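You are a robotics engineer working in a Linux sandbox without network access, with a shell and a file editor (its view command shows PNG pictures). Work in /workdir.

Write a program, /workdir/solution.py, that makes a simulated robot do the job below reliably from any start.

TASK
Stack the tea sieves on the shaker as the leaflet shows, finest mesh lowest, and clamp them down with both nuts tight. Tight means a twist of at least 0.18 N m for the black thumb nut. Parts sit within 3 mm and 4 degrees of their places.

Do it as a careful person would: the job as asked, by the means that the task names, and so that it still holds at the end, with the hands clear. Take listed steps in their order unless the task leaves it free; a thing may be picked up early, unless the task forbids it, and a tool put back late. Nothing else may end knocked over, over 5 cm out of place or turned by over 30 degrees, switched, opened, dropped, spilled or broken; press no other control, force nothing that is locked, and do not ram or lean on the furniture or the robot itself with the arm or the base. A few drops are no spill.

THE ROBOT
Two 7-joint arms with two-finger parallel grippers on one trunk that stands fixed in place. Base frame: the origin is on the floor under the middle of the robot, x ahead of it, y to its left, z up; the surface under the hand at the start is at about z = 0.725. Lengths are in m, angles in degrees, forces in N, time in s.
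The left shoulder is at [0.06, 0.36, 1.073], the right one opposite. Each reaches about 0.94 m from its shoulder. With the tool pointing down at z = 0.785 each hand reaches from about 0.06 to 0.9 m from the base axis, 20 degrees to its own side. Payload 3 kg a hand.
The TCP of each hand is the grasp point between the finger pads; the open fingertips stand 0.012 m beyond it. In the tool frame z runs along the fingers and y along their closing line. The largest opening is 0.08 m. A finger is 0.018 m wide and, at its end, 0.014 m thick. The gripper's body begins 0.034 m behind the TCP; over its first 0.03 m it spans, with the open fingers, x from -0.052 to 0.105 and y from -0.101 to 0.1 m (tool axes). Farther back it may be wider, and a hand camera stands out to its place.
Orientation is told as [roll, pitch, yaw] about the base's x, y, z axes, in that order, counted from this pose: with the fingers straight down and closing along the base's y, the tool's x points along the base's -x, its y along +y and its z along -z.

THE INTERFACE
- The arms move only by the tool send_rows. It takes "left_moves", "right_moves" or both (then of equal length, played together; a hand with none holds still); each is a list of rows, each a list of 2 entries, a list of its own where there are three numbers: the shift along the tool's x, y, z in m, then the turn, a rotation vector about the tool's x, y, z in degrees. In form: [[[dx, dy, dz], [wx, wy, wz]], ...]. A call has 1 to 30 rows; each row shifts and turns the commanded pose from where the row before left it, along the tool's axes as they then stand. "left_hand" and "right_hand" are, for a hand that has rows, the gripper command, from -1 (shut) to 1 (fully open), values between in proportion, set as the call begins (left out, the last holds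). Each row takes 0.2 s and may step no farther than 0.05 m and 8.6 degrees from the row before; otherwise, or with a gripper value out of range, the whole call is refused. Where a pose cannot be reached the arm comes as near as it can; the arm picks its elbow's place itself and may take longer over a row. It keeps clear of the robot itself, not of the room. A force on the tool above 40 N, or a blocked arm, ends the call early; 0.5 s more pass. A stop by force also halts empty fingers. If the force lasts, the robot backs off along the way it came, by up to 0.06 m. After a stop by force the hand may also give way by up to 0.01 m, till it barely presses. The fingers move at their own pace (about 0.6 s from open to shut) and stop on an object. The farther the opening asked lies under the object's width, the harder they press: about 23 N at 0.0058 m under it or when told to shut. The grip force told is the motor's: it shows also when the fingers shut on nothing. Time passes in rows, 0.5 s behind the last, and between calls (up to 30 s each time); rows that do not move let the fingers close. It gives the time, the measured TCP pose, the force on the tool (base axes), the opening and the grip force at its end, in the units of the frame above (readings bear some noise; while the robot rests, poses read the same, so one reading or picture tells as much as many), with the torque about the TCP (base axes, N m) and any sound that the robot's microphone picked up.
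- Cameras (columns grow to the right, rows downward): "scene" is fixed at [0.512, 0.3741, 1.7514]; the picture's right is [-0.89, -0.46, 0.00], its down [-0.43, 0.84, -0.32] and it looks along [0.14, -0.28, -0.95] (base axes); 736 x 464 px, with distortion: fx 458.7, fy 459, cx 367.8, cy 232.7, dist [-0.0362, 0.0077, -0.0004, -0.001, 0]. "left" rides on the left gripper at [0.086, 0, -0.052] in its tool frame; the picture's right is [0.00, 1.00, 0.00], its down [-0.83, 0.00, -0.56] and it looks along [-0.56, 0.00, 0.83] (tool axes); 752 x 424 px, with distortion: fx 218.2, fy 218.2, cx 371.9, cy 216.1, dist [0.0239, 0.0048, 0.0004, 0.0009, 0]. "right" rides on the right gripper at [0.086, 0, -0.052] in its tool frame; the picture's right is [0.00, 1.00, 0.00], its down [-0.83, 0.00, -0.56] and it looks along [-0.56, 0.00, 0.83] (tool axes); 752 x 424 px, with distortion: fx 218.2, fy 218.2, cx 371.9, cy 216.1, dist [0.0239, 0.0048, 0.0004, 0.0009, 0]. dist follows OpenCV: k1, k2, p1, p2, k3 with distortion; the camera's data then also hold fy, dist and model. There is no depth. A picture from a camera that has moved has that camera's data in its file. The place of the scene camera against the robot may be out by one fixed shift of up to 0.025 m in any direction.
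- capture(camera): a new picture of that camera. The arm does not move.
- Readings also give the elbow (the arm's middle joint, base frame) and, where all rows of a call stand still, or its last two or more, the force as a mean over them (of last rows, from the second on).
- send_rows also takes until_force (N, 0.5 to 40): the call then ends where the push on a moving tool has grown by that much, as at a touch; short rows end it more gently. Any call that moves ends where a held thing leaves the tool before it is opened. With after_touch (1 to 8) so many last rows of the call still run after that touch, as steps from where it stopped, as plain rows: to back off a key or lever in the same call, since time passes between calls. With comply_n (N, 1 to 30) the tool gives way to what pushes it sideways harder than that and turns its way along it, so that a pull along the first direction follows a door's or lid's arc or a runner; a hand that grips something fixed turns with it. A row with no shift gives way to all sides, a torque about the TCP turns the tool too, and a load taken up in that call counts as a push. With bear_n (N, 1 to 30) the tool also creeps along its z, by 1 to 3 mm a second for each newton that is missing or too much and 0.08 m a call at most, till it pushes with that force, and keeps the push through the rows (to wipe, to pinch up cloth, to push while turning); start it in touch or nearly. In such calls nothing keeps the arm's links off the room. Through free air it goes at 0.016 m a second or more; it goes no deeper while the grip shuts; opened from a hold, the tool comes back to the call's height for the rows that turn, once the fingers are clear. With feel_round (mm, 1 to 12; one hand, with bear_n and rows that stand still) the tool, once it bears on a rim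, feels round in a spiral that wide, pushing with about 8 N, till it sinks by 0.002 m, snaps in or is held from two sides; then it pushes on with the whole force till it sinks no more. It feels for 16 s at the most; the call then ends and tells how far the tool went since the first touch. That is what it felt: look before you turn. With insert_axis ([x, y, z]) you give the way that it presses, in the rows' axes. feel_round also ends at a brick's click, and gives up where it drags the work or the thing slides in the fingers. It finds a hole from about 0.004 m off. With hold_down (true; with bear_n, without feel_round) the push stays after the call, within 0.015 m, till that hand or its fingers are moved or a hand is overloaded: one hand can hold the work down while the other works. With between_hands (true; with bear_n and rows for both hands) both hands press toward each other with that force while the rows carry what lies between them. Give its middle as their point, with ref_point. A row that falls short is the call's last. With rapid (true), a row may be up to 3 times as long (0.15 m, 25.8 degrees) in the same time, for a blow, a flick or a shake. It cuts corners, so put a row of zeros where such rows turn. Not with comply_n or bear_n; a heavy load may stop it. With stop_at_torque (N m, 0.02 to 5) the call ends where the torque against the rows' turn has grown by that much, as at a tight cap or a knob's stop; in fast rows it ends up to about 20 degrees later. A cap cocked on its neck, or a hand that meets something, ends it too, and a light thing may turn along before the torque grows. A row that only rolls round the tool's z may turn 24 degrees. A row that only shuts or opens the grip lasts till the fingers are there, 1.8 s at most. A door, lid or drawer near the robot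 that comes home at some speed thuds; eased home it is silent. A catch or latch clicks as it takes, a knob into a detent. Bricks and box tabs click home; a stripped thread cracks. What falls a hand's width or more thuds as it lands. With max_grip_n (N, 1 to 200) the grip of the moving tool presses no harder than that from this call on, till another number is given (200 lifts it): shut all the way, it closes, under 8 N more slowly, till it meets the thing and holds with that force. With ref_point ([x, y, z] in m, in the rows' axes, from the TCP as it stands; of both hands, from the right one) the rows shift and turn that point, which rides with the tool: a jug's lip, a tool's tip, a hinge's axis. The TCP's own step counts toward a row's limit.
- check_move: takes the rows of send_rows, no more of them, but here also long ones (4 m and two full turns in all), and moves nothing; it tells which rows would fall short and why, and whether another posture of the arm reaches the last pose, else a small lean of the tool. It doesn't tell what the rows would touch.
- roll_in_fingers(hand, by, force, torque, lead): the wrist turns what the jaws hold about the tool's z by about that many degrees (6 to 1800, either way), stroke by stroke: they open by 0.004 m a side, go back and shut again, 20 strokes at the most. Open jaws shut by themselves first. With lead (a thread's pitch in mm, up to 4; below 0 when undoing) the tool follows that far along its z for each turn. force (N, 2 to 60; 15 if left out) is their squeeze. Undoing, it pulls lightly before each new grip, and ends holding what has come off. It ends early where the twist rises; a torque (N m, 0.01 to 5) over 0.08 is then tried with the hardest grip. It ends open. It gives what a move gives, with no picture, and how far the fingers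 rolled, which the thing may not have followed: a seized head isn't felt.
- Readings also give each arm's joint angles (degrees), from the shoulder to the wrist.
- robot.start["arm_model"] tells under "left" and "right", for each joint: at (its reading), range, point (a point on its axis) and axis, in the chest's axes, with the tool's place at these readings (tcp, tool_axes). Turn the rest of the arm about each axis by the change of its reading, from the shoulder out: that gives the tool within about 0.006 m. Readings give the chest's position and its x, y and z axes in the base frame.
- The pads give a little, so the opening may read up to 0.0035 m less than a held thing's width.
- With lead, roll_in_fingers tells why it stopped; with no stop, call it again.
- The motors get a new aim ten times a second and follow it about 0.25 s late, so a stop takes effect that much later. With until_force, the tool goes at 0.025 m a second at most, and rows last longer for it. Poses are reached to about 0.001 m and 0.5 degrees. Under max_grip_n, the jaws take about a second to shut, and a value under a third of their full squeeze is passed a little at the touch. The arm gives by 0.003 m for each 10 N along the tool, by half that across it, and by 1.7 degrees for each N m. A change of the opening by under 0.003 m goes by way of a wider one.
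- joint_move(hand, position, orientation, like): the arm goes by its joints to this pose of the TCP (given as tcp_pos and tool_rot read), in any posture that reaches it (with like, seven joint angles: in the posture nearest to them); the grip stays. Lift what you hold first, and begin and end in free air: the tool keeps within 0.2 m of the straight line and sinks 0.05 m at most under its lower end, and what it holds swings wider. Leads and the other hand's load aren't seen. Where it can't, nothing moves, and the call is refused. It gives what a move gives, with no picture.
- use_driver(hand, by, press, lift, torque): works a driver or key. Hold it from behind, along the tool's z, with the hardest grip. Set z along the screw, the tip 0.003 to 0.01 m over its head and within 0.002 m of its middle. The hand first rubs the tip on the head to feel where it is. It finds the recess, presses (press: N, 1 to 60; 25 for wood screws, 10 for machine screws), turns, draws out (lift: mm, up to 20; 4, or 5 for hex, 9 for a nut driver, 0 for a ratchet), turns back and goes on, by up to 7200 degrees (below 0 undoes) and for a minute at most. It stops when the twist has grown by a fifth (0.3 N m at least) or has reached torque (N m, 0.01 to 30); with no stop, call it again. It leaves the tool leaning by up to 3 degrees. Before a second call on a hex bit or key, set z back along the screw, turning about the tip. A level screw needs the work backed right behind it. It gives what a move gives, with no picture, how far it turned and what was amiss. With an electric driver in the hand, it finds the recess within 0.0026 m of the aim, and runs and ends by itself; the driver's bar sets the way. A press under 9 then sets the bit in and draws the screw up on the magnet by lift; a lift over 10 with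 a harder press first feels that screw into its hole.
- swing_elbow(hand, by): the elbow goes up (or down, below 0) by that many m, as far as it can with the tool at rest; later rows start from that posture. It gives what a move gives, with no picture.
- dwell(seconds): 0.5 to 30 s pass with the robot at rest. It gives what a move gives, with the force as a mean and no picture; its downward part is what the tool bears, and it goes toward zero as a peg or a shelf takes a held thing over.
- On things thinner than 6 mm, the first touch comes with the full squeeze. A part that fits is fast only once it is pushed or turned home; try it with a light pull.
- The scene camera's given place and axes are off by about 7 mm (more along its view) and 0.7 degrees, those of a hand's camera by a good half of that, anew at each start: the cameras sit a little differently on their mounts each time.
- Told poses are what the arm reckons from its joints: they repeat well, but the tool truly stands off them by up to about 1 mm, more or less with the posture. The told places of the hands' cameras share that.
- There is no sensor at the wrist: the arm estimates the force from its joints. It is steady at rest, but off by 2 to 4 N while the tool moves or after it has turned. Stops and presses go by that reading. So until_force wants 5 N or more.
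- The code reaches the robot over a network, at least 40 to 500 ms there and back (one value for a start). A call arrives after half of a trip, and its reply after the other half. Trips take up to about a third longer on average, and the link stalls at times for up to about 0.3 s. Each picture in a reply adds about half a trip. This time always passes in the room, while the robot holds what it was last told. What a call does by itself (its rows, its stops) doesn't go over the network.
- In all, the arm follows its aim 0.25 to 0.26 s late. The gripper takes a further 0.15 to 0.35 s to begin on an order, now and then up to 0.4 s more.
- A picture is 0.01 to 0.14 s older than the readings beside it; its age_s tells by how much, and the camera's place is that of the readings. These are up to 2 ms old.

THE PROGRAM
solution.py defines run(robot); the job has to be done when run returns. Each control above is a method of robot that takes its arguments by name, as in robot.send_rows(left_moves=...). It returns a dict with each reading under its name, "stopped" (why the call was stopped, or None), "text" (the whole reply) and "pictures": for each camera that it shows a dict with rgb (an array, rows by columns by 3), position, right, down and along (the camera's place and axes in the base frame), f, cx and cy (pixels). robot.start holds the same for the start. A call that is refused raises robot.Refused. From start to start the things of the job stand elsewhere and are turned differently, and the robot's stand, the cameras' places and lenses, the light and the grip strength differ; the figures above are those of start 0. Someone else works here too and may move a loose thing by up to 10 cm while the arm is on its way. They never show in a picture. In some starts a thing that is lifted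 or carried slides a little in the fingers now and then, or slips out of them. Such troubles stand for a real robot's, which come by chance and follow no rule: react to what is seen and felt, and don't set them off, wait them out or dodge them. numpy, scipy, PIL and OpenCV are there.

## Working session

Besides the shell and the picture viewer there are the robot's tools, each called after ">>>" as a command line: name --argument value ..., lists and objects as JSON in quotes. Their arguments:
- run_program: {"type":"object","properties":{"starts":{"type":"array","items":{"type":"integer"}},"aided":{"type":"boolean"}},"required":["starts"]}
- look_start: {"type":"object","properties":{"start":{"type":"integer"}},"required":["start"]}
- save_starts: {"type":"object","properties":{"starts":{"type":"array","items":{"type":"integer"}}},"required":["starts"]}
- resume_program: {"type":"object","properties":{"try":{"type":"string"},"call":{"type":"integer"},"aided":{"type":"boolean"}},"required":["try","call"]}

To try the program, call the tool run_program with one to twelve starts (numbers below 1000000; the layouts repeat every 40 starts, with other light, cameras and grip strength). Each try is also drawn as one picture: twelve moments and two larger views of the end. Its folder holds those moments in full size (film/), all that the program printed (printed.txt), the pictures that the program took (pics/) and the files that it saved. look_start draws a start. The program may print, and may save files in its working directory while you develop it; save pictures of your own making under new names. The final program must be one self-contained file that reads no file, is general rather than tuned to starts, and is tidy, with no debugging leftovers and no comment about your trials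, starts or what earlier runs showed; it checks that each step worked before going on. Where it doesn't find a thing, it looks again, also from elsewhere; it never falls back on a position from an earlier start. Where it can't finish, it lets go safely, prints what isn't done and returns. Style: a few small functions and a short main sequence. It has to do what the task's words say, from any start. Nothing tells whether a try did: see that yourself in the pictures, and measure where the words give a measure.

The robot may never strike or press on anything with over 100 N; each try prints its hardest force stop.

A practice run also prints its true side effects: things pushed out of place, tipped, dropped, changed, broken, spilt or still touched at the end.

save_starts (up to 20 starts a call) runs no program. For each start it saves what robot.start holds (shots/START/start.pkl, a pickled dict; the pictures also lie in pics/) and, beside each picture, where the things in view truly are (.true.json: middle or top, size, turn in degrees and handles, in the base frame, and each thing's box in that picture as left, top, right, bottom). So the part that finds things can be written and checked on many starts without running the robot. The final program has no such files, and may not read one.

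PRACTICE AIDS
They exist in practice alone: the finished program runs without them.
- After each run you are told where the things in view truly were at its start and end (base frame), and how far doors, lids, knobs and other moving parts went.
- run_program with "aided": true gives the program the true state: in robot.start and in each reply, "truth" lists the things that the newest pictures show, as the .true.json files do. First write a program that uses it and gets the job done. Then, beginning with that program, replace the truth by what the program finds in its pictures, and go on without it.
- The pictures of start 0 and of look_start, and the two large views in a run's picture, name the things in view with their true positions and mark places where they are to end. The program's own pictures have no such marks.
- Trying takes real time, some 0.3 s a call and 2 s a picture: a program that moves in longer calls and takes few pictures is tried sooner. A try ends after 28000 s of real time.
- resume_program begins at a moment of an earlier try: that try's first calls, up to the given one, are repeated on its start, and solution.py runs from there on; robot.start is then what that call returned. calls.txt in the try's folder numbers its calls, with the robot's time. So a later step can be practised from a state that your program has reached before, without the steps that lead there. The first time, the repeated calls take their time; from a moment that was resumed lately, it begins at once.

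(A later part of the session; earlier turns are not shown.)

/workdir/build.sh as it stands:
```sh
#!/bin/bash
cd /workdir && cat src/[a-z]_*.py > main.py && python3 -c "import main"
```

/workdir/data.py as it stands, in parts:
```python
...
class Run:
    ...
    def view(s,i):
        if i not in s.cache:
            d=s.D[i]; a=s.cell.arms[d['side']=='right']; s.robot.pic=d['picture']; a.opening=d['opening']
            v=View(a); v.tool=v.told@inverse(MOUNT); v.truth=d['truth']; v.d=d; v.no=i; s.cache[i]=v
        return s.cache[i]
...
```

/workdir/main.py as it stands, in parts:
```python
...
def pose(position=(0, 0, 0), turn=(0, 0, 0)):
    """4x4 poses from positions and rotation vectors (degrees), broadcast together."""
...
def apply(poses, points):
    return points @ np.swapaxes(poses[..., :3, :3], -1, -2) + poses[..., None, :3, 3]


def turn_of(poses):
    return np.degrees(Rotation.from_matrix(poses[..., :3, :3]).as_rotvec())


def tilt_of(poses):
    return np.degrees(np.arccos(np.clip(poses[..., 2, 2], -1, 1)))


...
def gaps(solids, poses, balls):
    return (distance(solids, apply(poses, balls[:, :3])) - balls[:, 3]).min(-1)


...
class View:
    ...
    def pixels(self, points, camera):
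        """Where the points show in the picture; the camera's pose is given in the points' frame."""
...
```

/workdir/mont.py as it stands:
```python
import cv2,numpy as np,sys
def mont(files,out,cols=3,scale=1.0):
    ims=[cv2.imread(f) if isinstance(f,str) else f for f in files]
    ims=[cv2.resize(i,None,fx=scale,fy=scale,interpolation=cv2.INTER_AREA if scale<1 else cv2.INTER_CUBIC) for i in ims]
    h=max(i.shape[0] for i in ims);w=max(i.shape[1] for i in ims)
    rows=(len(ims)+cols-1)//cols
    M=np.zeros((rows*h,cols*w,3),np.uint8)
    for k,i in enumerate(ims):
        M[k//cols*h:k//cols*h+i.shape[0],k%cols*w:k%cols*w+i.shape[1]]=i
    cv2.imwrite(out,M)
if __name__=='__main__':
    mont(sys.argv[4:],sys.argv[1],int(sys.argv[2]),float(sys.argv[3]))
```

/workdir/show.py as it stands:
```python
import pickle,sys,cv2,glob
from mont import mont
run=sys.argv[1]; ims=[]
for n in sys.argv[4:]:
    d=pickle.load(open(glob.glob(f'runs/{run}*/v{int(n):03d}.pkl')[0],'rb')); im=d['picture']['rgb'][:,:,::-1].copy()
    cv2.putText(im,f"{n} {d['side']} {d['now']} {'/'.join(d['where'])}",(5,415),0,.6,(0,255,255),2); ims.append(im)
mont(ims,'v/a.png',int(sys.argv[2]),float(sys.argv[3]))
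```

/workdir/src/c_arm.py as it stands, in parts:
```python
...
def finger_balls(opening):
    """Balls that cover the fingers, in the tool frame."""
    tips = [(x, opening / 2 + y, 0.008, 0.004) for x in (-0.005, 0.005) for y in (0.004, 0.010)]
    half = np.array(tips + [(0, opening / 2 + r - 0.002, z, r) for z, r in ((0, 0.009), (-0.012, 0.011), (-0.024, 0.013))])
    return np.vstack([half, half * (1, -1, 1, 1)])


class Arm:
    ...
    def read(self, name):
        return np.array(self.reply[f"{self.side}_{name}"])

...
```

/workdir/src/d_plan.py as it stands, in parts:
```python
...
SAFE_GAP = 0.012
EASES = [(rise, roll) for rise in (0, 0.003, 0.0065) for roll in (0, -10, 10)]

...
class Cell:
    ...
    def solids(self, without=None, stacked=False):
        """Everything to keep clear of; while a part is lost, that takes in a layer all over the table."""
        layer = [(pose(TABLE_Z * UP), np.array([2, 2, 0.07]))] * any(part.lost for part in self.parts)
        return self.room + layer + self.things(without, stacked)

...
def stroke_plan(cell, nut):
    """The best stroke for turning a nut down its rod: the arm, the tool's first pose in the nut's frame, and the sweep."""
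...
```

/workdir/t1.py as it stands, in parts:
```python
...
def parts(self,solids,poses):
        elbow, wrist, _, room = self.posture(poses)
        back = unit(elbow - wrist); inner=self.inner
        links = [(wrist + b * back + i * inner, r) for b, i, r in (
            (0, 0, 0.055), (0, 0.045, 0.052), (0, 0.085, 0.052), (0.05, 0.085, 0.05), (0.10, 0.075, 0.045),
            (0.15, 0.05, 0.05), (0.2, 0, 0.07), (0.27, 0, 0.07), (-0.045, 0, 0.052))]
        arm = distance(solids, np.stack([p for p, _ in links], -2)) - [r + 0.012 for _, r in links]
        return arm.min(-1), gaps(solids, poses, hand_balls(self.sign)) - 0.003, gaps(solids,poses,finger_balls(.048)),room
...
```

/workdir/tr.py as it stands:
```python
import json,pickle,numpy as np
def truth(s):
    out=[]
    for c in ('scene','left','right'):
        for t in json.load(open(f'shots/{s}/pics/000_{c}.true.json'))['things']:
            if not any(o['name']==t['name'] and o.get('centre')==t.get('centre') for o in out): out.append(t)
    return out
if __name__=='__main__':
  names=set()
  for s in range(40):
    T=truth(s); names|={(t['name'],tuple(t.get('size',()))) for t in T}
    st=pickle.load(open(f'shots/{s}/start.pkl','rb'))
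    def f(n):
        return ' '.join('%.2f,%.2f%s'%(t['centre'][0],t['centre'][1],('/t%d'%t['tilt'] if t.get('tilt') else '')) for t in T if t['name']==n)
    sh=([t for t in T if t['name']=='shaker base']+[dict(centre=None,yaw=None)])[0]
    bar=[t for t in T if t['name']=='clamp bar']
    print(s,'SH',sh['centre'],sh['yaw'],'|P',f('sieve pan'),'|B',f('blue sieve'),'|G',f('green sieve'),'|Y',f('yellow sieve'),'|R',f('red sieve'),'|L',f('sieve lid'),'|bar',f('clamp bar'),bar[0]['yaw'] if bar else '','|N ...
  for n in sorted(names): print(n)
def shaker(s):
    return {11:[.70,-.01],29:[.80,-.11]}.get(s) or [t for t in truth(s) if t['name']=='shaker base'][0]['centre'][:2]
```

```bash
cd /workdir; sed -n '82,104p' runs/021_start22/calls.txt | cut -c1-260; python3 show.py 021_start22 2 1.2 16 17 19 20; cat sim.py
```

```text
82 146.8 s send_rows
83 148.0 s dwell
84 148.3 s capture
85 149.5 s send_rows
86 151.6 s send_rows
87 152.8 s send_rows
88 157.6 s send_rows
89 159.2 s swing_elbow
90 163.6 s send_rows
91 164.8 s dwell
92 165.1 s capture
93 171.0 s send_rows
94 172.1 s swing_elbow
95 176.6 s send_rows
96 177.9 s dwell
97 178.1 s capture
98 179.3 s send_rows
99 181.4 s send_rows
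100 182.8 s send_rows
101 184.5 s send_rows
102 185.8 s send_rows
103 190.6 s send_rows
104 195.1 s send_rows
from main import *
from tr import truth,shaker
import pickle,time,sys
class Fake:
    def __init__(s,st): s.start=st
def underside(kind):
    a=np.arange(0,2*np.pi,.1); c=np.c_[np.cos(a),np.sin(a)]
    if kind is BAR: return np.array([(x,y,0) for x in np.linspace(-.092,.092,93) for y in np.linspace(-.014,.014,15)])
    rings={id(SIEVE):[(.048,0),(.053,.008)],id(LID):[(.048,0),(.053,.008)],id(NUT):[(.008,0),(.004,0),(.0155,.004),(.012,.004)]}[id(kind)]
    return np.vstack([np.c_[c*r,0*a+z] for r,z in rings])
def true_pose(kind,t,sh):
    h=t['size'][2]; tilt=t['tilt'] if t['tilt']<90 else 180-t['tilt']
    P=pose(t['centre'])
    if tilt>=1:
        q=np.array(t['centre'][:2])-sh-BOARD_CENTRE; o=np.abs(q)-BOARD_HALF; d=np.zeros(3)
        if kind is BAR: d[0]=np.sign(q[0])
        else: k=np.argmax(o); d[k]=np.sign(q[k])
        P=P@pose(turn=np.cross(UP,d)*tilt)
    return P@spun(t['yaw'])@pose((0,0,-h/2))
NAMES={'pan':'sieve pan','lid':'sieve lid','left nut':'black thumb nut','right nut':'black thumb nut'}
def make(s):
    st=pickle.load(open(f'shots/{s}/start.pkl','rb')); r=Fake(st); c=Cell(r,[Arm(r,'left'),Arm(r,'right')])
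    sh=np.array(shaker(s)); c.shaker=pose((*sh,BASE_Z)); c.room=room_round(c.shaker); T=truth(s)
    L=[t for t in T if t['name']=='sieve leaflet']
    c.leaflet=pose(L[0]['centre'],(0,0,L[0]['yaw']+90))@spun(35,(0,1,0)) if L else pose((sh[0]+.25,sh[1]+(0 if s!=24 else .01),.858))@spun(35,(0,1,0))
    for p in c.parts:
        t=[t for t in T if t['name']==NAMES.get(p.name,p.name)][0]; T.remove(t); p.pose=true_pose(p.kind,t,sh)
    return c
def desc(pl): return '%s c%.1f t%.0f/%.0f'%(pl.arm.side[0],pl.cost,180-tilt_of(pl.pick),180-tilt_of(pl.place))
def direct(c,p): return first_routed(c,p,plans_to_seat(c,p,p.pose))
if __name__=='__main__':
  for s in [int(a) for a in sys.argv[1:]] or range(40):
    c=make(s); t0=time.time(); out=[]
    if s==26: c.leaflet[0,3]=c.shaker[0,3]+.277
    for p in c.parts[:5:-1]:
        if tilt_of(p.pose)>4 or not plans_to_seat(c,p,p.pose):
            pl=relay_plan(c,p); out.append('%s RELAY '%p.name[:3]+(desc(pl)+str((pl.goal[:2,3]-c.shaker[:2,3]).round(2)) if pl else 'FAIL'))
            if pl: p.pose=pl.goal
    for p in c.parts:
        pl=direct(c,p)
        if not pl:
            pl=relay_plan(c,p); out.append('%s RELAY '%p.name+(desc(pl) if pl else 'FAIL'))
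            if pl: p.pose=pl.goal; pl=direct(c,p)
        if not pl or pl.cost>1.5: out.append(p.name[:3]+' '+(desc(pl) if pl else 'FAIL'))
        p.pose=c.shaker@p.seat
    for p in c.parts[7:]:
        a,H,sw=stroke_plan(c,p); out.append('%s %d t%.0f'%(a.side[0],sw,180-tilt_of(H)))
    print(s,shaker(s),'%.0fs'%(time.time()-t0),' | '.join(out),flush=True)
```

View /workdir/v/a.png

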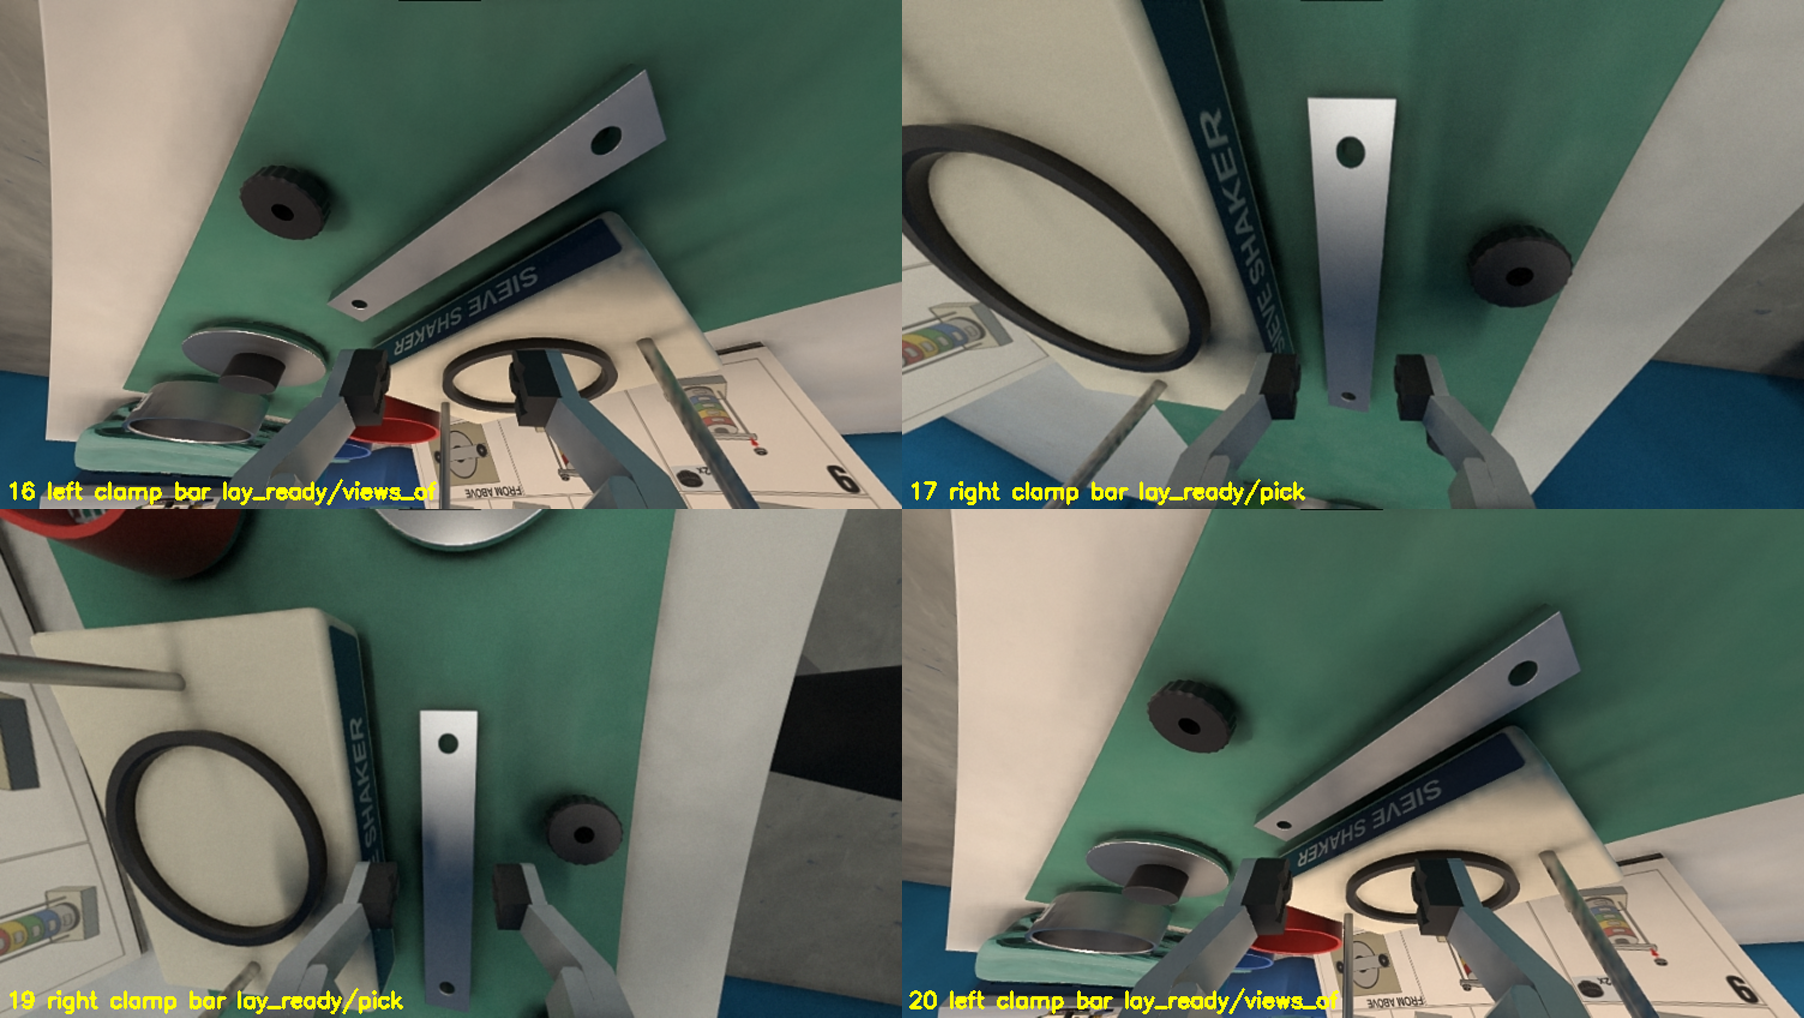

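```bash
cd /workdir; cat > t8.py <<'E'
from data import *
R=Run('021_start22'); c=R.cell; ims=[]
for i in (17,16):
    v=R.view(i); v.arm.camera_fix=v.d['fix']; im=cv2.resize(v.picture['rgb'][250:424,200:560,::-1],None,fx=5,fy=5,interpolation=cv2.INTER_CUBIC)
    o=v.opening/2
    for z in np.arange(.012,-.041,-.004):
        P=np.array([(.009,o+y,z) for y in np.arange(0,.0401,.002)]); q=(v.pixels(apply(v.tool,P),v.camera)-(200,250)+.5)*5
        for k,(x,y) in enumerate(q): cv2.circle(im,(int(x),int(y)),3 if k%5==0 else 1,(0,255,255) if k%5==0 else (255,0,255),-1)
        cv2.putText(im,'%d'%round(z*1e3),(int(q[0,0])-35,int(q[0,1])+4),0,.5,(0,255,255),1)
    ims.append(im)
mont(ims,'v/a.png',1)
E
python3 t8.py; sed -i 's/p.pose=true_pose(p.kind,t,sh)$/p.pose=moved(true_pose(p.kind,t,sh),-.001*UP); p.lost=False/; s/tilt_of(p.pose)>4/tilt_of(p.pose)>6/' sim.py; (python3 sim.py $(seq 0 19) > s1.txt & python3 sim.py $(seq 20 39) > s2.txt; wait); cat s1.txt s2.txt | cut -c1-230
```

```text
0 [0.8, 0.04] 4s rig RELAY l c0.7 t2/10[-0.15  0.12] | pan r c1.9 t10/10 | blu r c1.7 t0/0 | cla l c3.8 t20/20 | l 280 t0 | r 130 t20
1 [0.6, -0.06] 5s lef RELAY l c1.9 t17/10[-0.15 -0.  ] | cla RELAY l c0.7 t14/0[-0.17  0.16] | l 280 t0 | r 280 t0
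2 [0.75, 0.04] 1s lef l c2.0 t20/20 | l 270 t0 | r 280 t0
3 [0.65, 0.09] 5s lef RELAY l c0.7 t31/0[-0.13  0.16] | cla RELAY l c1.3 t0/0[-0.05  0.2 ] | l 280 t0 | r 280 t0
4 [0.75, -0.06] 3s cla RELAY l c2.0 t10/0[-0.17 -0.  ] | gre l c1.8 t9/10 | cla r c1.6 t0/0 | rig r c1.6 t10/10 | l 280 t0 | r 280 t0
5 [0.6, 0.24] 4s rig RELAY l c3.0 t15/25[-0.13 -0.04] | cla l c1.5 t10/10 | l 280 t0 | l 270 t0
6 [0.6, 0.04] 3s cla RELAY l c2.0 t10/0[-0.17 -0.  ] | rig l c1.6 t25/25 | l 280 t0 | l 280 t0
7 [0.7, -0.06] 2s l 280 t0 | r 270 t0
8 [0.75, -0.06] 4s lef RELAY r c0.7 t0/10[-0.15 -0.  ] | rig l c2.1 t20/20 | l 280 t0 | r 280 t0
9 [0.75, 0.09] 1s l 280 t0 | l 280 t0
10 [0.7, -0.06] 4s lef RELAY r c0.6 t1/10[-0.17 -0.  ] | l 280 t0 | r 270 t0
11 [0.7, -0.01] 4s lef RELAY l c0.9 t1/10[-0.17  0.16] | l 280 t0 | r 280 t0
12 [0.5, -0.06] 4s lef RELAY l c0.9 t9/0[-0.17 -0.04] | cla r c1.7 t0/0 | l 280 t0 | r 280 t0
13 [0.7, -0.01] 2s cla r c4.3 t20/20 | l 280 t0 | r 280 t0
14 [0.8, -0.06] 5s rig RELAY l c0.9 t9/0[-0.17 -0.  ] | cla RELAY l c1.3 t0/0[-0.17  0.16] | gre l c2.0 t8/10 | cla r c3.3 t10/10 | l 130 t25 | r 280 t0
15 [0.75, -0.11] 2s gre l c2.3 t10/10 | rig r c2.5 t15/15 | r 280 t0 | r 280 t0
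16 [0.7, 0.04] 3s cla RELAY l c1.6 t0/0[-0.17 -0.  ] | l 270 t0 | r 280 t0
17 [0.5, -0.06] 6s rig RELAY r c1.3 t19/10[-0.17  0.12] | cla RELAY l c1.4 t0/0[-0.11  0.16] | l 280 t0 | r 280 t0
18 [0.7, 0.04] 2s cla l c1.7 t0/0 | l 270 t0 | r 280 t0
19 [0.65, -0.01] 3s cla RELAY l c2.2 t0/0[-0.03  0.24] | l 280 t0 | r 280 t0
20 [0.8, -0.06] 1s gre l c1.9 t3/10 | cla r c3.4 t10/10 | l 130 t25 | r 280 t0
21 [0.65, -0.01] 3s cla RELAY l c1.5 t18/0[-0.11  0.12] | l 280 t0 | r 280 t0
22 [0.65, -0.01] 5s lef RELAY l c0.4 t8/0[-0.17 -0.  ] | cla RELAY l c1.9 t10/0[-0.11  0.16] | l 280 t0 | r 280 t0
23 [0.75, -0.11] 3s cla RELAY r c1.6 t0/0[-0.17 -0.  ] | r 280 t0 | r 280 t0
24 [0.75, 0.04] 1s lef l c3.7 t40/40 | l 270 t0 | r 280 t0
25 [0.55, -0.01] 4s rig RELAY l c2.0 t20/10[-0.13  0.04] | r 280 t0 | l 280 t0
26 [0.65, 0.19] 5s rig RELAY l c4.2 t24/20[-0.11  0.16] | cla RELAY l c1.3 t0/0[-0.07  0.2 ] | l 270 t0 | l 280 t0
27 [0.7, -0.11] 8s rig RELAY r c0.6 t9/0[-0.17  0.12] | lef RELAY r c1.1 t38/0[-0.17 -0.12] | cla RELAY r c1.3 t0/0[-0.11  0.16] | r 280 t0 | r 280 t0
28 [0.55, 0.19] 9s rig RELAY l c2.9 t18/20[-0.17 -0.  ] | lef RELAY r c1.0 t10/0[-0.13 -0.04] | cla RELAY l c2.4 t15/10[-0.09  0.24] | l 270 t0 | l 280 t0
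29 [0.8, -0.11] 2s gre l c3.6 t26/30 | yel l c3.0 t20/20 | cla r c4.7 t20/20 | lef l c3.8 t30/30 | rig r c2.3 t15/15 | r 120 t20 | r 280 t0
30 [0.55, 0.19] 6s rig RELAY l c1.9 t20/10[-0.09 -0.16] | cla RELAY r c1.7 t0/0[-0.17 -0.  ] | l 270 t0 | l 280 t0
31 [0.75, -0.01] 3s lef RELAY r c0.9 t10/0[-0.17 -0.04] | cla l c2.4 t0/0 | l 280 t0 | r 280 t0
32 [0.55, -0.01] 5s rig RELAY l c0.7 t9/0[-0.13  0.08] | cla RELAY r c1.2 t17/0[-0.17  0.2 ] | r 280 t0 | l 280 t0
33 [0.75, -0.11] 1s cla r c1.6 t0/0 | lef l c1.5 t20/20 | r 280 t0 | r 280 t0
34 [0.75, 0.04] 3s cla RELAY l c1.3 t15/10[-0.11  0.24] | l 270 t0 | r 280 t0
35 [0.65, -0.06] 3s cla RELAY l c1.3 t0/0[-0.15  0.16] | r 280 t0 | r 270 t0
36 [0.8, 0.04] 3s cla RELAY l c1.6 t0/0[-0.09  0.16] | pan r c1.9 t10/10 | blu r c1.7 t0/0 | cla l c4.1 t20/20 | l 280 t0 | r 130 t20
37 [0.8, -0.01] 2s cla r c4.6 t20/20 | rig l c2.2 t35/35 | l 140 t15 | r 160 t15
38 [0.55, -0.01] 2s r 280 t0 | l 280 t0
39 [0.75, -0.01] 1s cla l c2.2 t0/0 | l 280 t0 | r 280 t0
```

View /workdir/v/a.png

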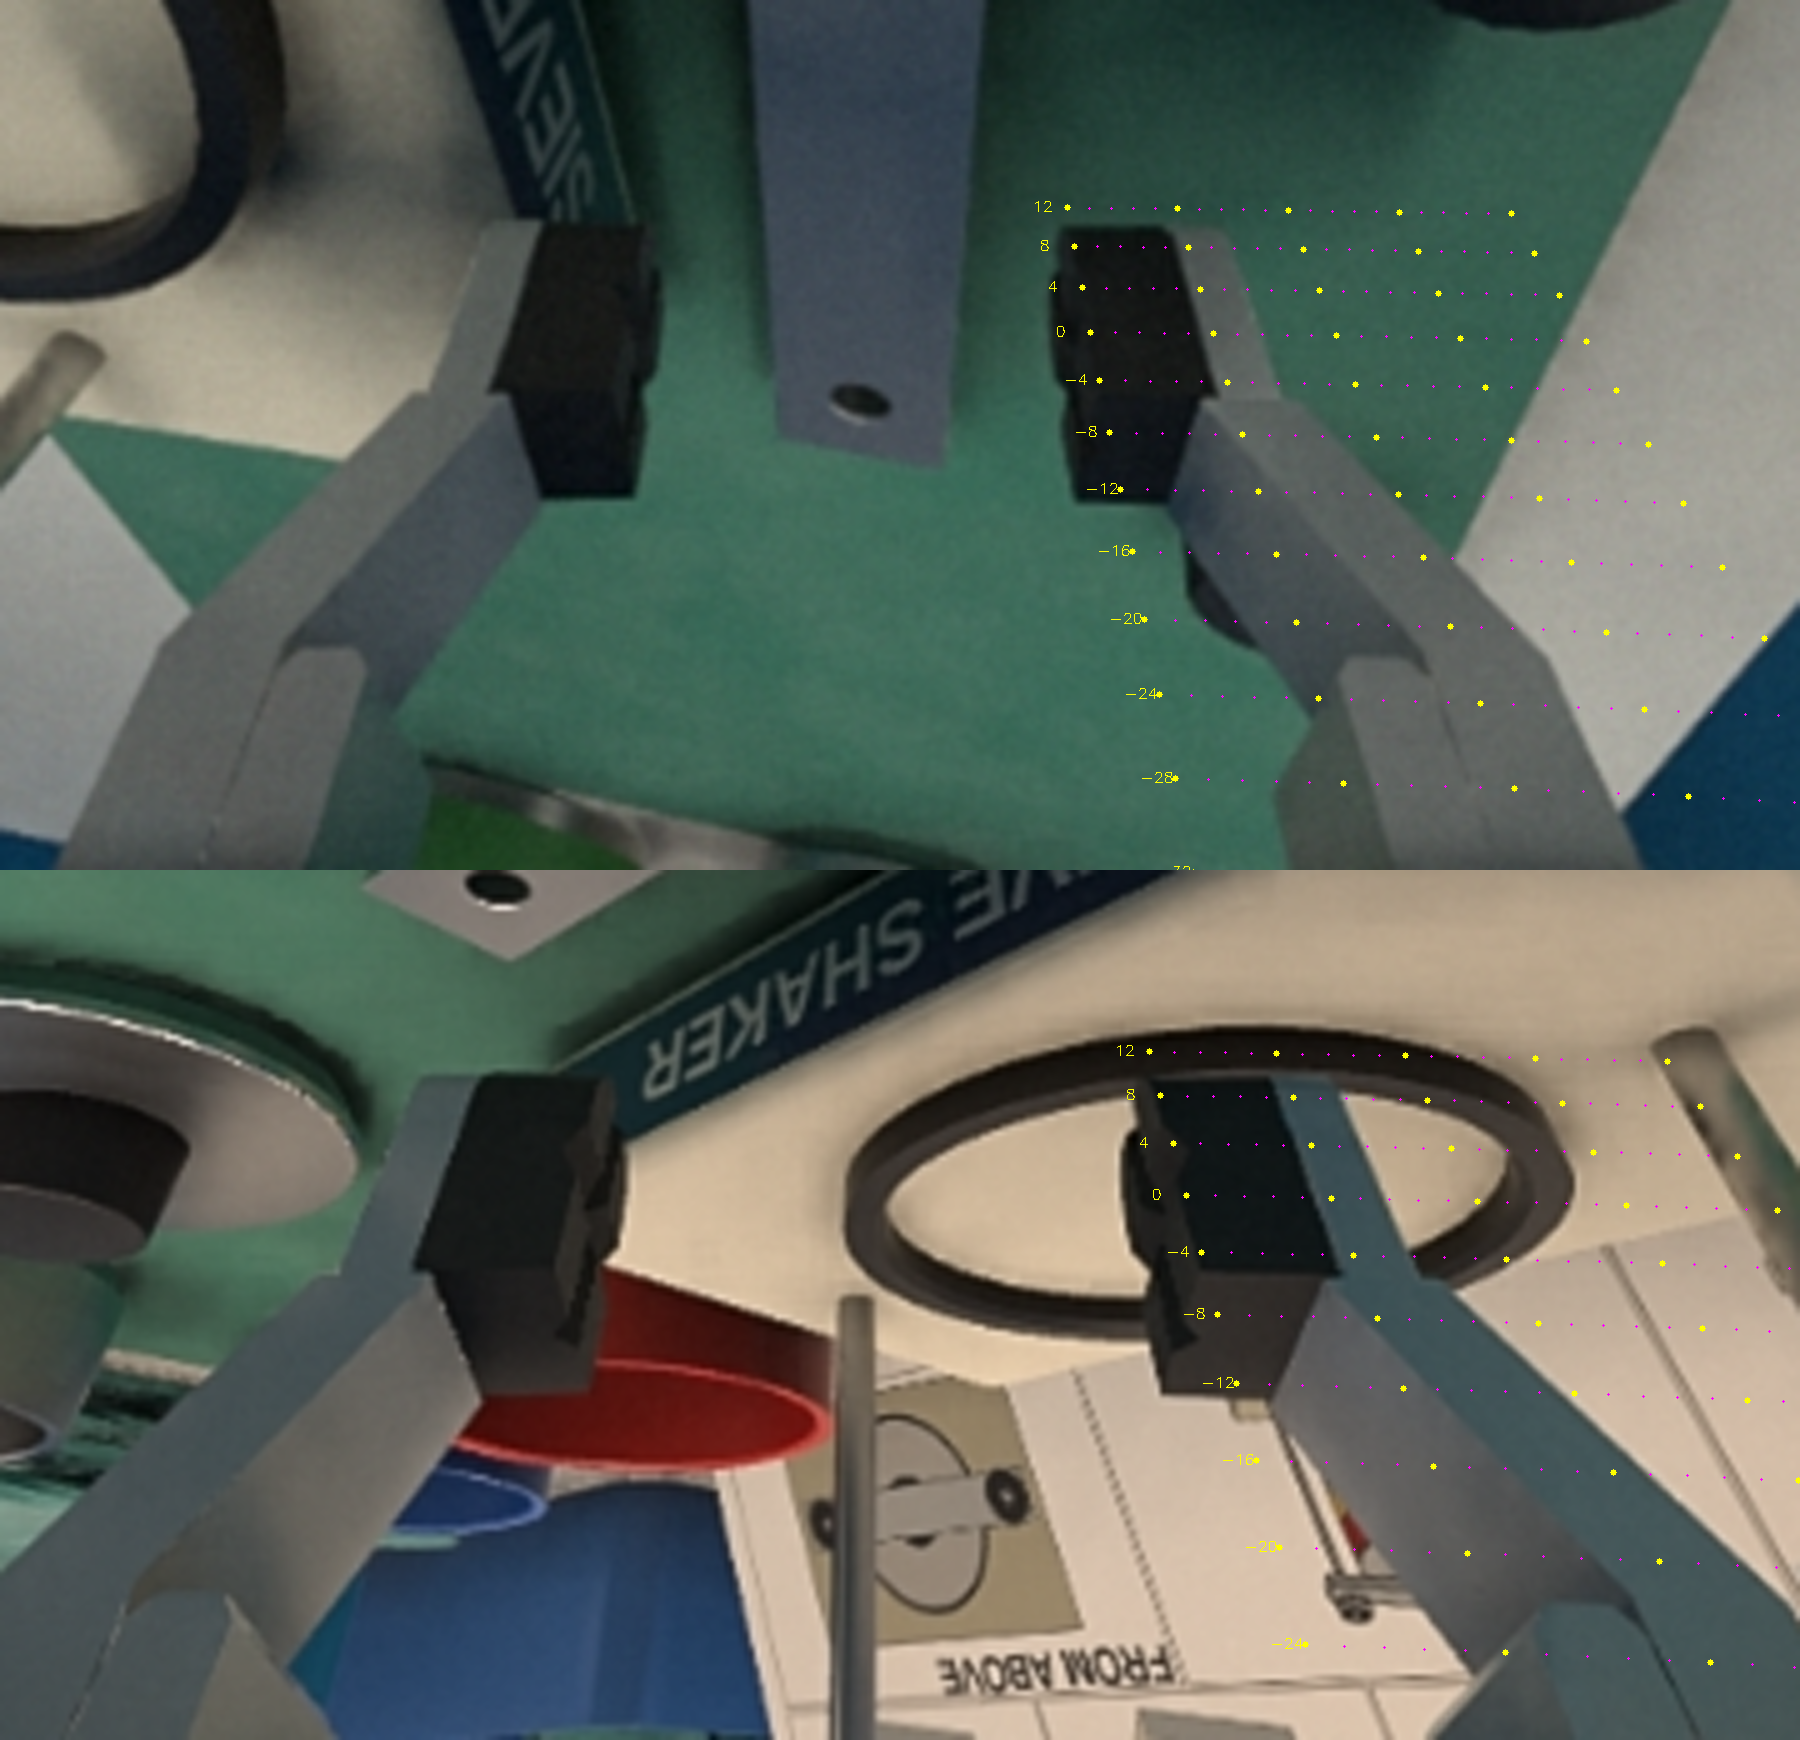

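```bash
cd /workdir; python3 - <<'E'
def rd(f): return open('src/'+f).read()
def wr(f,s): open('src/'+f,'w').write(s)
def sub(f,a,b):
    s=rd(f); assert a in s,(f,a); wr(f,s.replace(a,b))
sub('c_arm.py','''    tips = [(x, opening / 2 + y, 0.008, 0.004) for x in (-0.005, 0.005) for y in (0.004, 0.010)]
    half = np.array(tips + [(0, opening / 2 + r - 0.002, z, r) for z, r in ((0, 0.009), (-0.012, 0.011), (-0.024, 0.013))])
''','''    back = ((0.004, 0.008), (0.010, 0.008), (0.013, 0), (0.016, -0.007), (0.019, -0.014), (0.022, -0.021), (0.022, -0.03))
    half = np.array([(x, opening / 2 + y, z, 0.004) for x in (-0.005, 0.005) for y, z in back])
''')
sub('d_plan.py','EASES = [(rise, roll) for rise in (0, 0.003, 0.0065) for roll in (0, -10, 10)]','EASES = [(rise, roll) for rise in (0, 0.003) for roll in (0,)]')
s=open('sim.py').read()
s=s.replace("def desc(pl): return '%s c%.1f t%.0f/%.0f'%(pl.arm.side[0],pl.cost,180-tilt_of(pl.pick),180-tilt_of(pl.place))",
"def desc(pl): return '%s c%.1f t%.0f/%.0f g%.1f'%(pl.arm.side[0],pl.cost,180-tilt_of(pl.pick),180-tilt_of(pl.place),1e3*gaps(c.solids(p)[2:],pl.pick,finger_balls(p.kind.opening)))")
s=s.replace("if pl else 'FAIL'))\n            if pl: p.pose=pl.goal\n","if pl else 'FAIL %s tilt %d yaw %d'%((p.pose[:2,3]-c.shaker[:2,3]).round(3),tilt_of(p.pose),turn_of(p.pose)[2])))\n            if pl: p.pose=pl.goal\n")
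s=s.replace("+str((pl.goal[:2,3]-c.shaker[:2,3]).round(2))","").replace("pl.cost>1.5","pl.cost>2.5").replace("    for p in c.parts[7:]:\n        a,H,sw=stroke_plan(c,p); out.append('%s %d t%.0f'%(a.side[0],sw,180-tilt_of(H)))\n","    for p in c.parts[7:]: stroke_plan(c,p)\n")
open('sim.py','w').write(s)
E
./build.sh; (python3 sim.py $(seq 0 19) > s1.txt & python3 sim.py $(seq 20 39) > s2.txt; wait); cat s1.txt s2.txt | grep -E 'FAIL|c[3-9]\.| g-?[0-3]\.' | cut -c1-230
```

```text
0 [0.8, 0.04] 4s rig RELAY l c0.7 t2/10 g41.0 | cla l c3.8 t20/20 g5.8
4 [0.75, -0.06] 3s cla RELAY FAIL [-0.224 -0.18 ] tilt 0 yaw -89 | clamp bar RELAY FAIL | cla FAIL
5 [0.6, 0.24] 4s rig RELAY l c3.0 t15/25 g27.4
6 [0.6, 0.04] 3s cla RELAY FAIL [-0.221 -0.199] tilt 0 yaw -87 | clamp bar RELAY FAIL | cla FAIL
13 [0.7, -0.01] 2s cla r c4.3 t20/20 g35.3
14 [0.8, -0.06] 4s rig RELAY r c0.7 t9/0 g25.9 | cla RELAY FAIL [-0.226  0.122] tilt 0 yaw 89 | clamp bar RELAY FAIL | cla FAIL
16 [0.7, 0.04] 3s cla RELAY FAIL [-0.229 -0.014] tilt 0 yaw 89 | clamp bar RELAY FAIL | cla FAIL
20 [0.8, -0.06] 1s cla r c3.4 t10/10 g56.5
22 [0.65, -0.01] 4s lef RELAY l c0.4 t8/0 g45.2 | cla RELAY FAIL [-0.107  0.033] tilt 0 yaw -92 | clamp bar RELAY FAIL | cla FAIL
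24 [0.75, 0.04] 1s lef l c3.7 t40/40 g11.8
26 [0.65, 0.19] 4s rig RELAY l c6.8 t27/35 g10.3 | cla RELAY l c1.2 t0/0 g20.5
29 [0.8, -0.11] 2s gre l c3.6 t26/30 g87.6 | yel l c3.0 t20/20 g58.2 | cla r c4.7 t20/20 g35.3 | lef l c3.8 t30/30 g29.0
36 [0.8, 0.04] 3s cla RELAY FAIL [-0.229 -0.017] tilt 0 yaw 89 | clamp bar RELAY FAIL | cla FAIL
37 [0.8, -0.01] 2s cla r c4.6 t20/20 g66.3
```

```bash
cd /workdir && ls && ls src src_v1 && wc -l src/*.py main.py && cat build.sh && cat solution.py && cat dev.py
```

```text
__pycache__
base.py
build.sh
bundle.py
cal1.py
corr6.npy
data.py
dev.py
kin.py
lf.py
main.py
meas.py
meas2.py
mon.log
mont.py
pics
runs
s1.txt
s2.txt
shots
show.py
sim.py
solution.py
src
src_v1
start0
t1.py
t2.py
t3.py
t4.py
t5.py
t6.py
t7.py
t8.py
tr.py
v
vis.py
src:
a_geom.py
b_world.py
c_arm.py
d_plan.py
e_view.py
f_see.py
g_act.py

src_v1:
a_geom.py
b_world.py
c_arm.py
d_plan.py
e_view.py
f_see.py
g_act.py
    73 src/a_geom.py
   121 src/b_world.py
   127 src/c_arm.py
   208 src/d_plan.py
   172 src/e_view.py
   157 src/f_see.py
   356 src/g_act.py
  1214 main.py
  2428 total
#!/bin/bash
cd /workdir && cat src/[a-z]_*.py > main.py && python3 -c "import main"
import sys; sys.path.insert(0,'/workdir')
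import main, dev
def run(robot):
    main.run(dev.install(robot))
"""logging and truth stand-ins"""
import sys,time,pickle,functools,os
import main
from main import *
np.set_printoptions(precision=4,suppress=True,linewidth=200)
class Tap:
    def __init__(s,robot):
        s.r=robot; s.start=robot.start; s.Refused=robot.Refused; s.n=0; s.t=0; s.last=None; s.t0=time.time(); s.pics=0
    def __getattr__(s,k):
        f=getattr(s.r,k)
        def g(**kw):
            rep=f(**kw); s.n+=1; s.t=rep.get('t',s.t); s.last=rep
            if rep.get('stopped') and 'as much as was asked' not in rep['stopped']: log('  STOP',k,rep['stopped'][:110])
            for l in rep['text'].split('\n'):
                if k not in('capture','swing_elbow') and l and not l.startswith(('left_','right_','chest','t:','left j','right j','stop')): log('  TXT',l[:200])
            return rep
        return g
TAP=None; CELL=None; STACK=[]
def log(*a): print('[%d t%.0f r%.0f]'%(TAP.n,TAP.t,time.time()-TAP.t0),*a,flush=True)
def rpy(P): return np.round(turn_of(P),1)
def wrap(name,show=None):
    f=getattr(main,name)
    @functools.wraps(f)
    def g(*a,**k):
        STACK.append(name); t=time.process_time()
        try:
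            r=f(*a,**k)
            if show: log(name,show(r,*a,**k),'cpu %.1f'%(time.process_time()-t))
            return r
        finally: STACK.pop()
    setattr(main,name,g)
def desc(pl): return pl and '%s c%.1f t%.0f/%.0f goal %s'%(pl.arm.side[0],pl.cost,180-tilt_of(pl.pick),180-tilt_of(pl.place),pl.goal[:3,3].round(3))
def ps(P): return None if P is None else '%s tilt %.1f'%(P[:3,3],tilt_of(P))
def install(robot):
    global TAP
    TAP=Tap(robot)
    C=main.Cell
    def mk(*a,**k):
        global CELL
        CELL=C(*a,**k); return CELL
    main.Cell=mk
    init=View.__init__
    def vinit(s,arm,*a):
        init(s,arm,*a); s.truth=TAP.last.get('truth'); s.no=TAP.pics; TAP.pics+=1
        d=dict(side=arm.side,tool=s.tool,opening=s.opening,picture=s.picture,truth=s.truth,where=list(STACK),load=arm.load and arm.load.name,in_hand=arm.in_hand,
               parts={p.name:(p.pose,p.seated,p.lost,p.turned) for p in CELL.parts},shaker=CELL.shaker,leaflet=CELL.leaflet,fix=arm.camera_fix,call=TAP.n,now=NOW[0])
        pickle.dump(d,open('v%03d.pkl'%s.no,'wb'))
    View.__init__=vinit
    for n in ('survey','search','put','views_of','overview','check_load','turn_nut','let_go','lay_ready'): wrap(n)
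    def err(p,P,views):
        T=things([v for v in views if v.truth],p.name)
        if P is None or not T: return ps(P)
        ctr=P[:3,3]+P[:3,2]*T[0]['size'][2]/2; T=min(T,key=lambda t:np.linalg.norm(t['centre']-ctr))
        return 'err %s tilt %.1f/%d'%(((ctr-T['centre'])*1e3+(0,0,.9)).round(1),tilt_of(P),T['tilt'])
    wrap('spot',lambda r,c,p,g,v:'%s v%d %s %.2f %s moved %s'%(p.name,v[-1].no,STACK[-3:-1],main.spot.last,err(p,r,v),None if r is None else ((r-g)[:3,3]*1e3).round(1)))
    wrap('find_parts',lambda r,c,v,*a:''.join('\n      %s %s %s'%(p.name,'LOST' if p.lost else p.pose[:3,3].round(3),'' if p.lost else err(p,p.pose,v)) for p in c.parts if not p.seated))
    wrap('track_shaker',lambda r,c,p,v:'%.2f %s %.2f'%(r,c.shaker[:2,3],turn_of(c.shaker)[2]))
    wrap('calibrate',lambda r,c,a,v:'%.2f n%d %s %s %s'%(r,len(v),c.shaker[:2,3],a.camera_fix[:3,3],turn_of(a.camera_fix)))
    wrap('axis_of',lambda r,c,n,*a:'off %s z %.4f turned %d'%((r-c.shaker@n.seat)[:2,3]*1e3,n.pose[2,3],n.turned))
    wrap('pick',lambda r,c,p,pl:'%s %s opening %.4f'%(p.name,desc(pl),pl.arm.opening))
    wrap('lower',lambda r,arm,place,l:'%s off %s F %s'%(r,(arm.pose-place)[:3,3]*1e3,arm.read('ft_force')))
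    wrap('relay_plan',lambda r,c,p:'%s %s'%(p.name,desc(r)))
    wrap('stroke_plan',lambda r,c,p:'%s %s lean %.0f sweep %d'%(p.name,r[0].side,180-tilt_of(r[1]),r[2]))
    wrap('slips',lambda r,arm,*a:'%s %s'%(r,OPEN[-10:]))
    re_=Arm.raise_elbow
    def re2(s):
        e0=s.read('elbow')-s.posture(s.pose).elbow; n=TAP.n; re_(s)
        if TAP.n>n: log('  elbow',s.side,e0.round(3),'->',(s.read('elbow')-s.posture(s.pose).elbow).round(3),s.pose[:3,3].round(2))
    Arm.raise_elbow=re2
    take=Arm.take
    def tk(s,rep):
        r=take(s,rep); OPEN.append(round(s.opening*1e4)); return r
    Arm.take=tk
    pers=main.persist
    def p2(cell,step,part):
        NOW[0]=part.name; log('==',step.__name__,part.name); pickle.dump(state(cell),open('state_%d.pkl'%TAP.n,'wb')); return pers(cell,step,part)
    main.persist=p2
    return TAP
OPEN=[]; NOW=[None]
def state(c): return dict(shaker=c.shaker,leaflet=c.leaflet,room=c.room,parts=[(p.pose,p.seated,p.turned,p.lost) for p in c.parts],fix=[a.camera_fix for a in c.arms])
NAMES={'pan':'sieve pan','lid':'sieve lid','left nut':'black thumb nut','right nut':'black thumb nut'}
def things(views,name): return [t for v in views for t in v.truth if t['name']==NAMES.get(name,name)]
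def true_pose(kind,t,sh):
    h=t['size'][2]; tilt=t['tilt'] if t['tilt']<90 else 180-t['tilt']
    P=pose(t['centre'])
    if tilt>=1:
        q=np.array(t['centre'][:2])-sh-BOARD_CENTRE; o=np.abs(q)-BOARD_HALF; d=np.zeros(3)
        if kind is BAR: d[0]=np.sign(q[0])
        else: k=np.argmax(o); d[k]=np.sign(q[k])
        P=P@pose(turn=np.cross(UP,d)*tilt)
    return P@spun(t['yaw'])@pose((0,0,-h/2))
```

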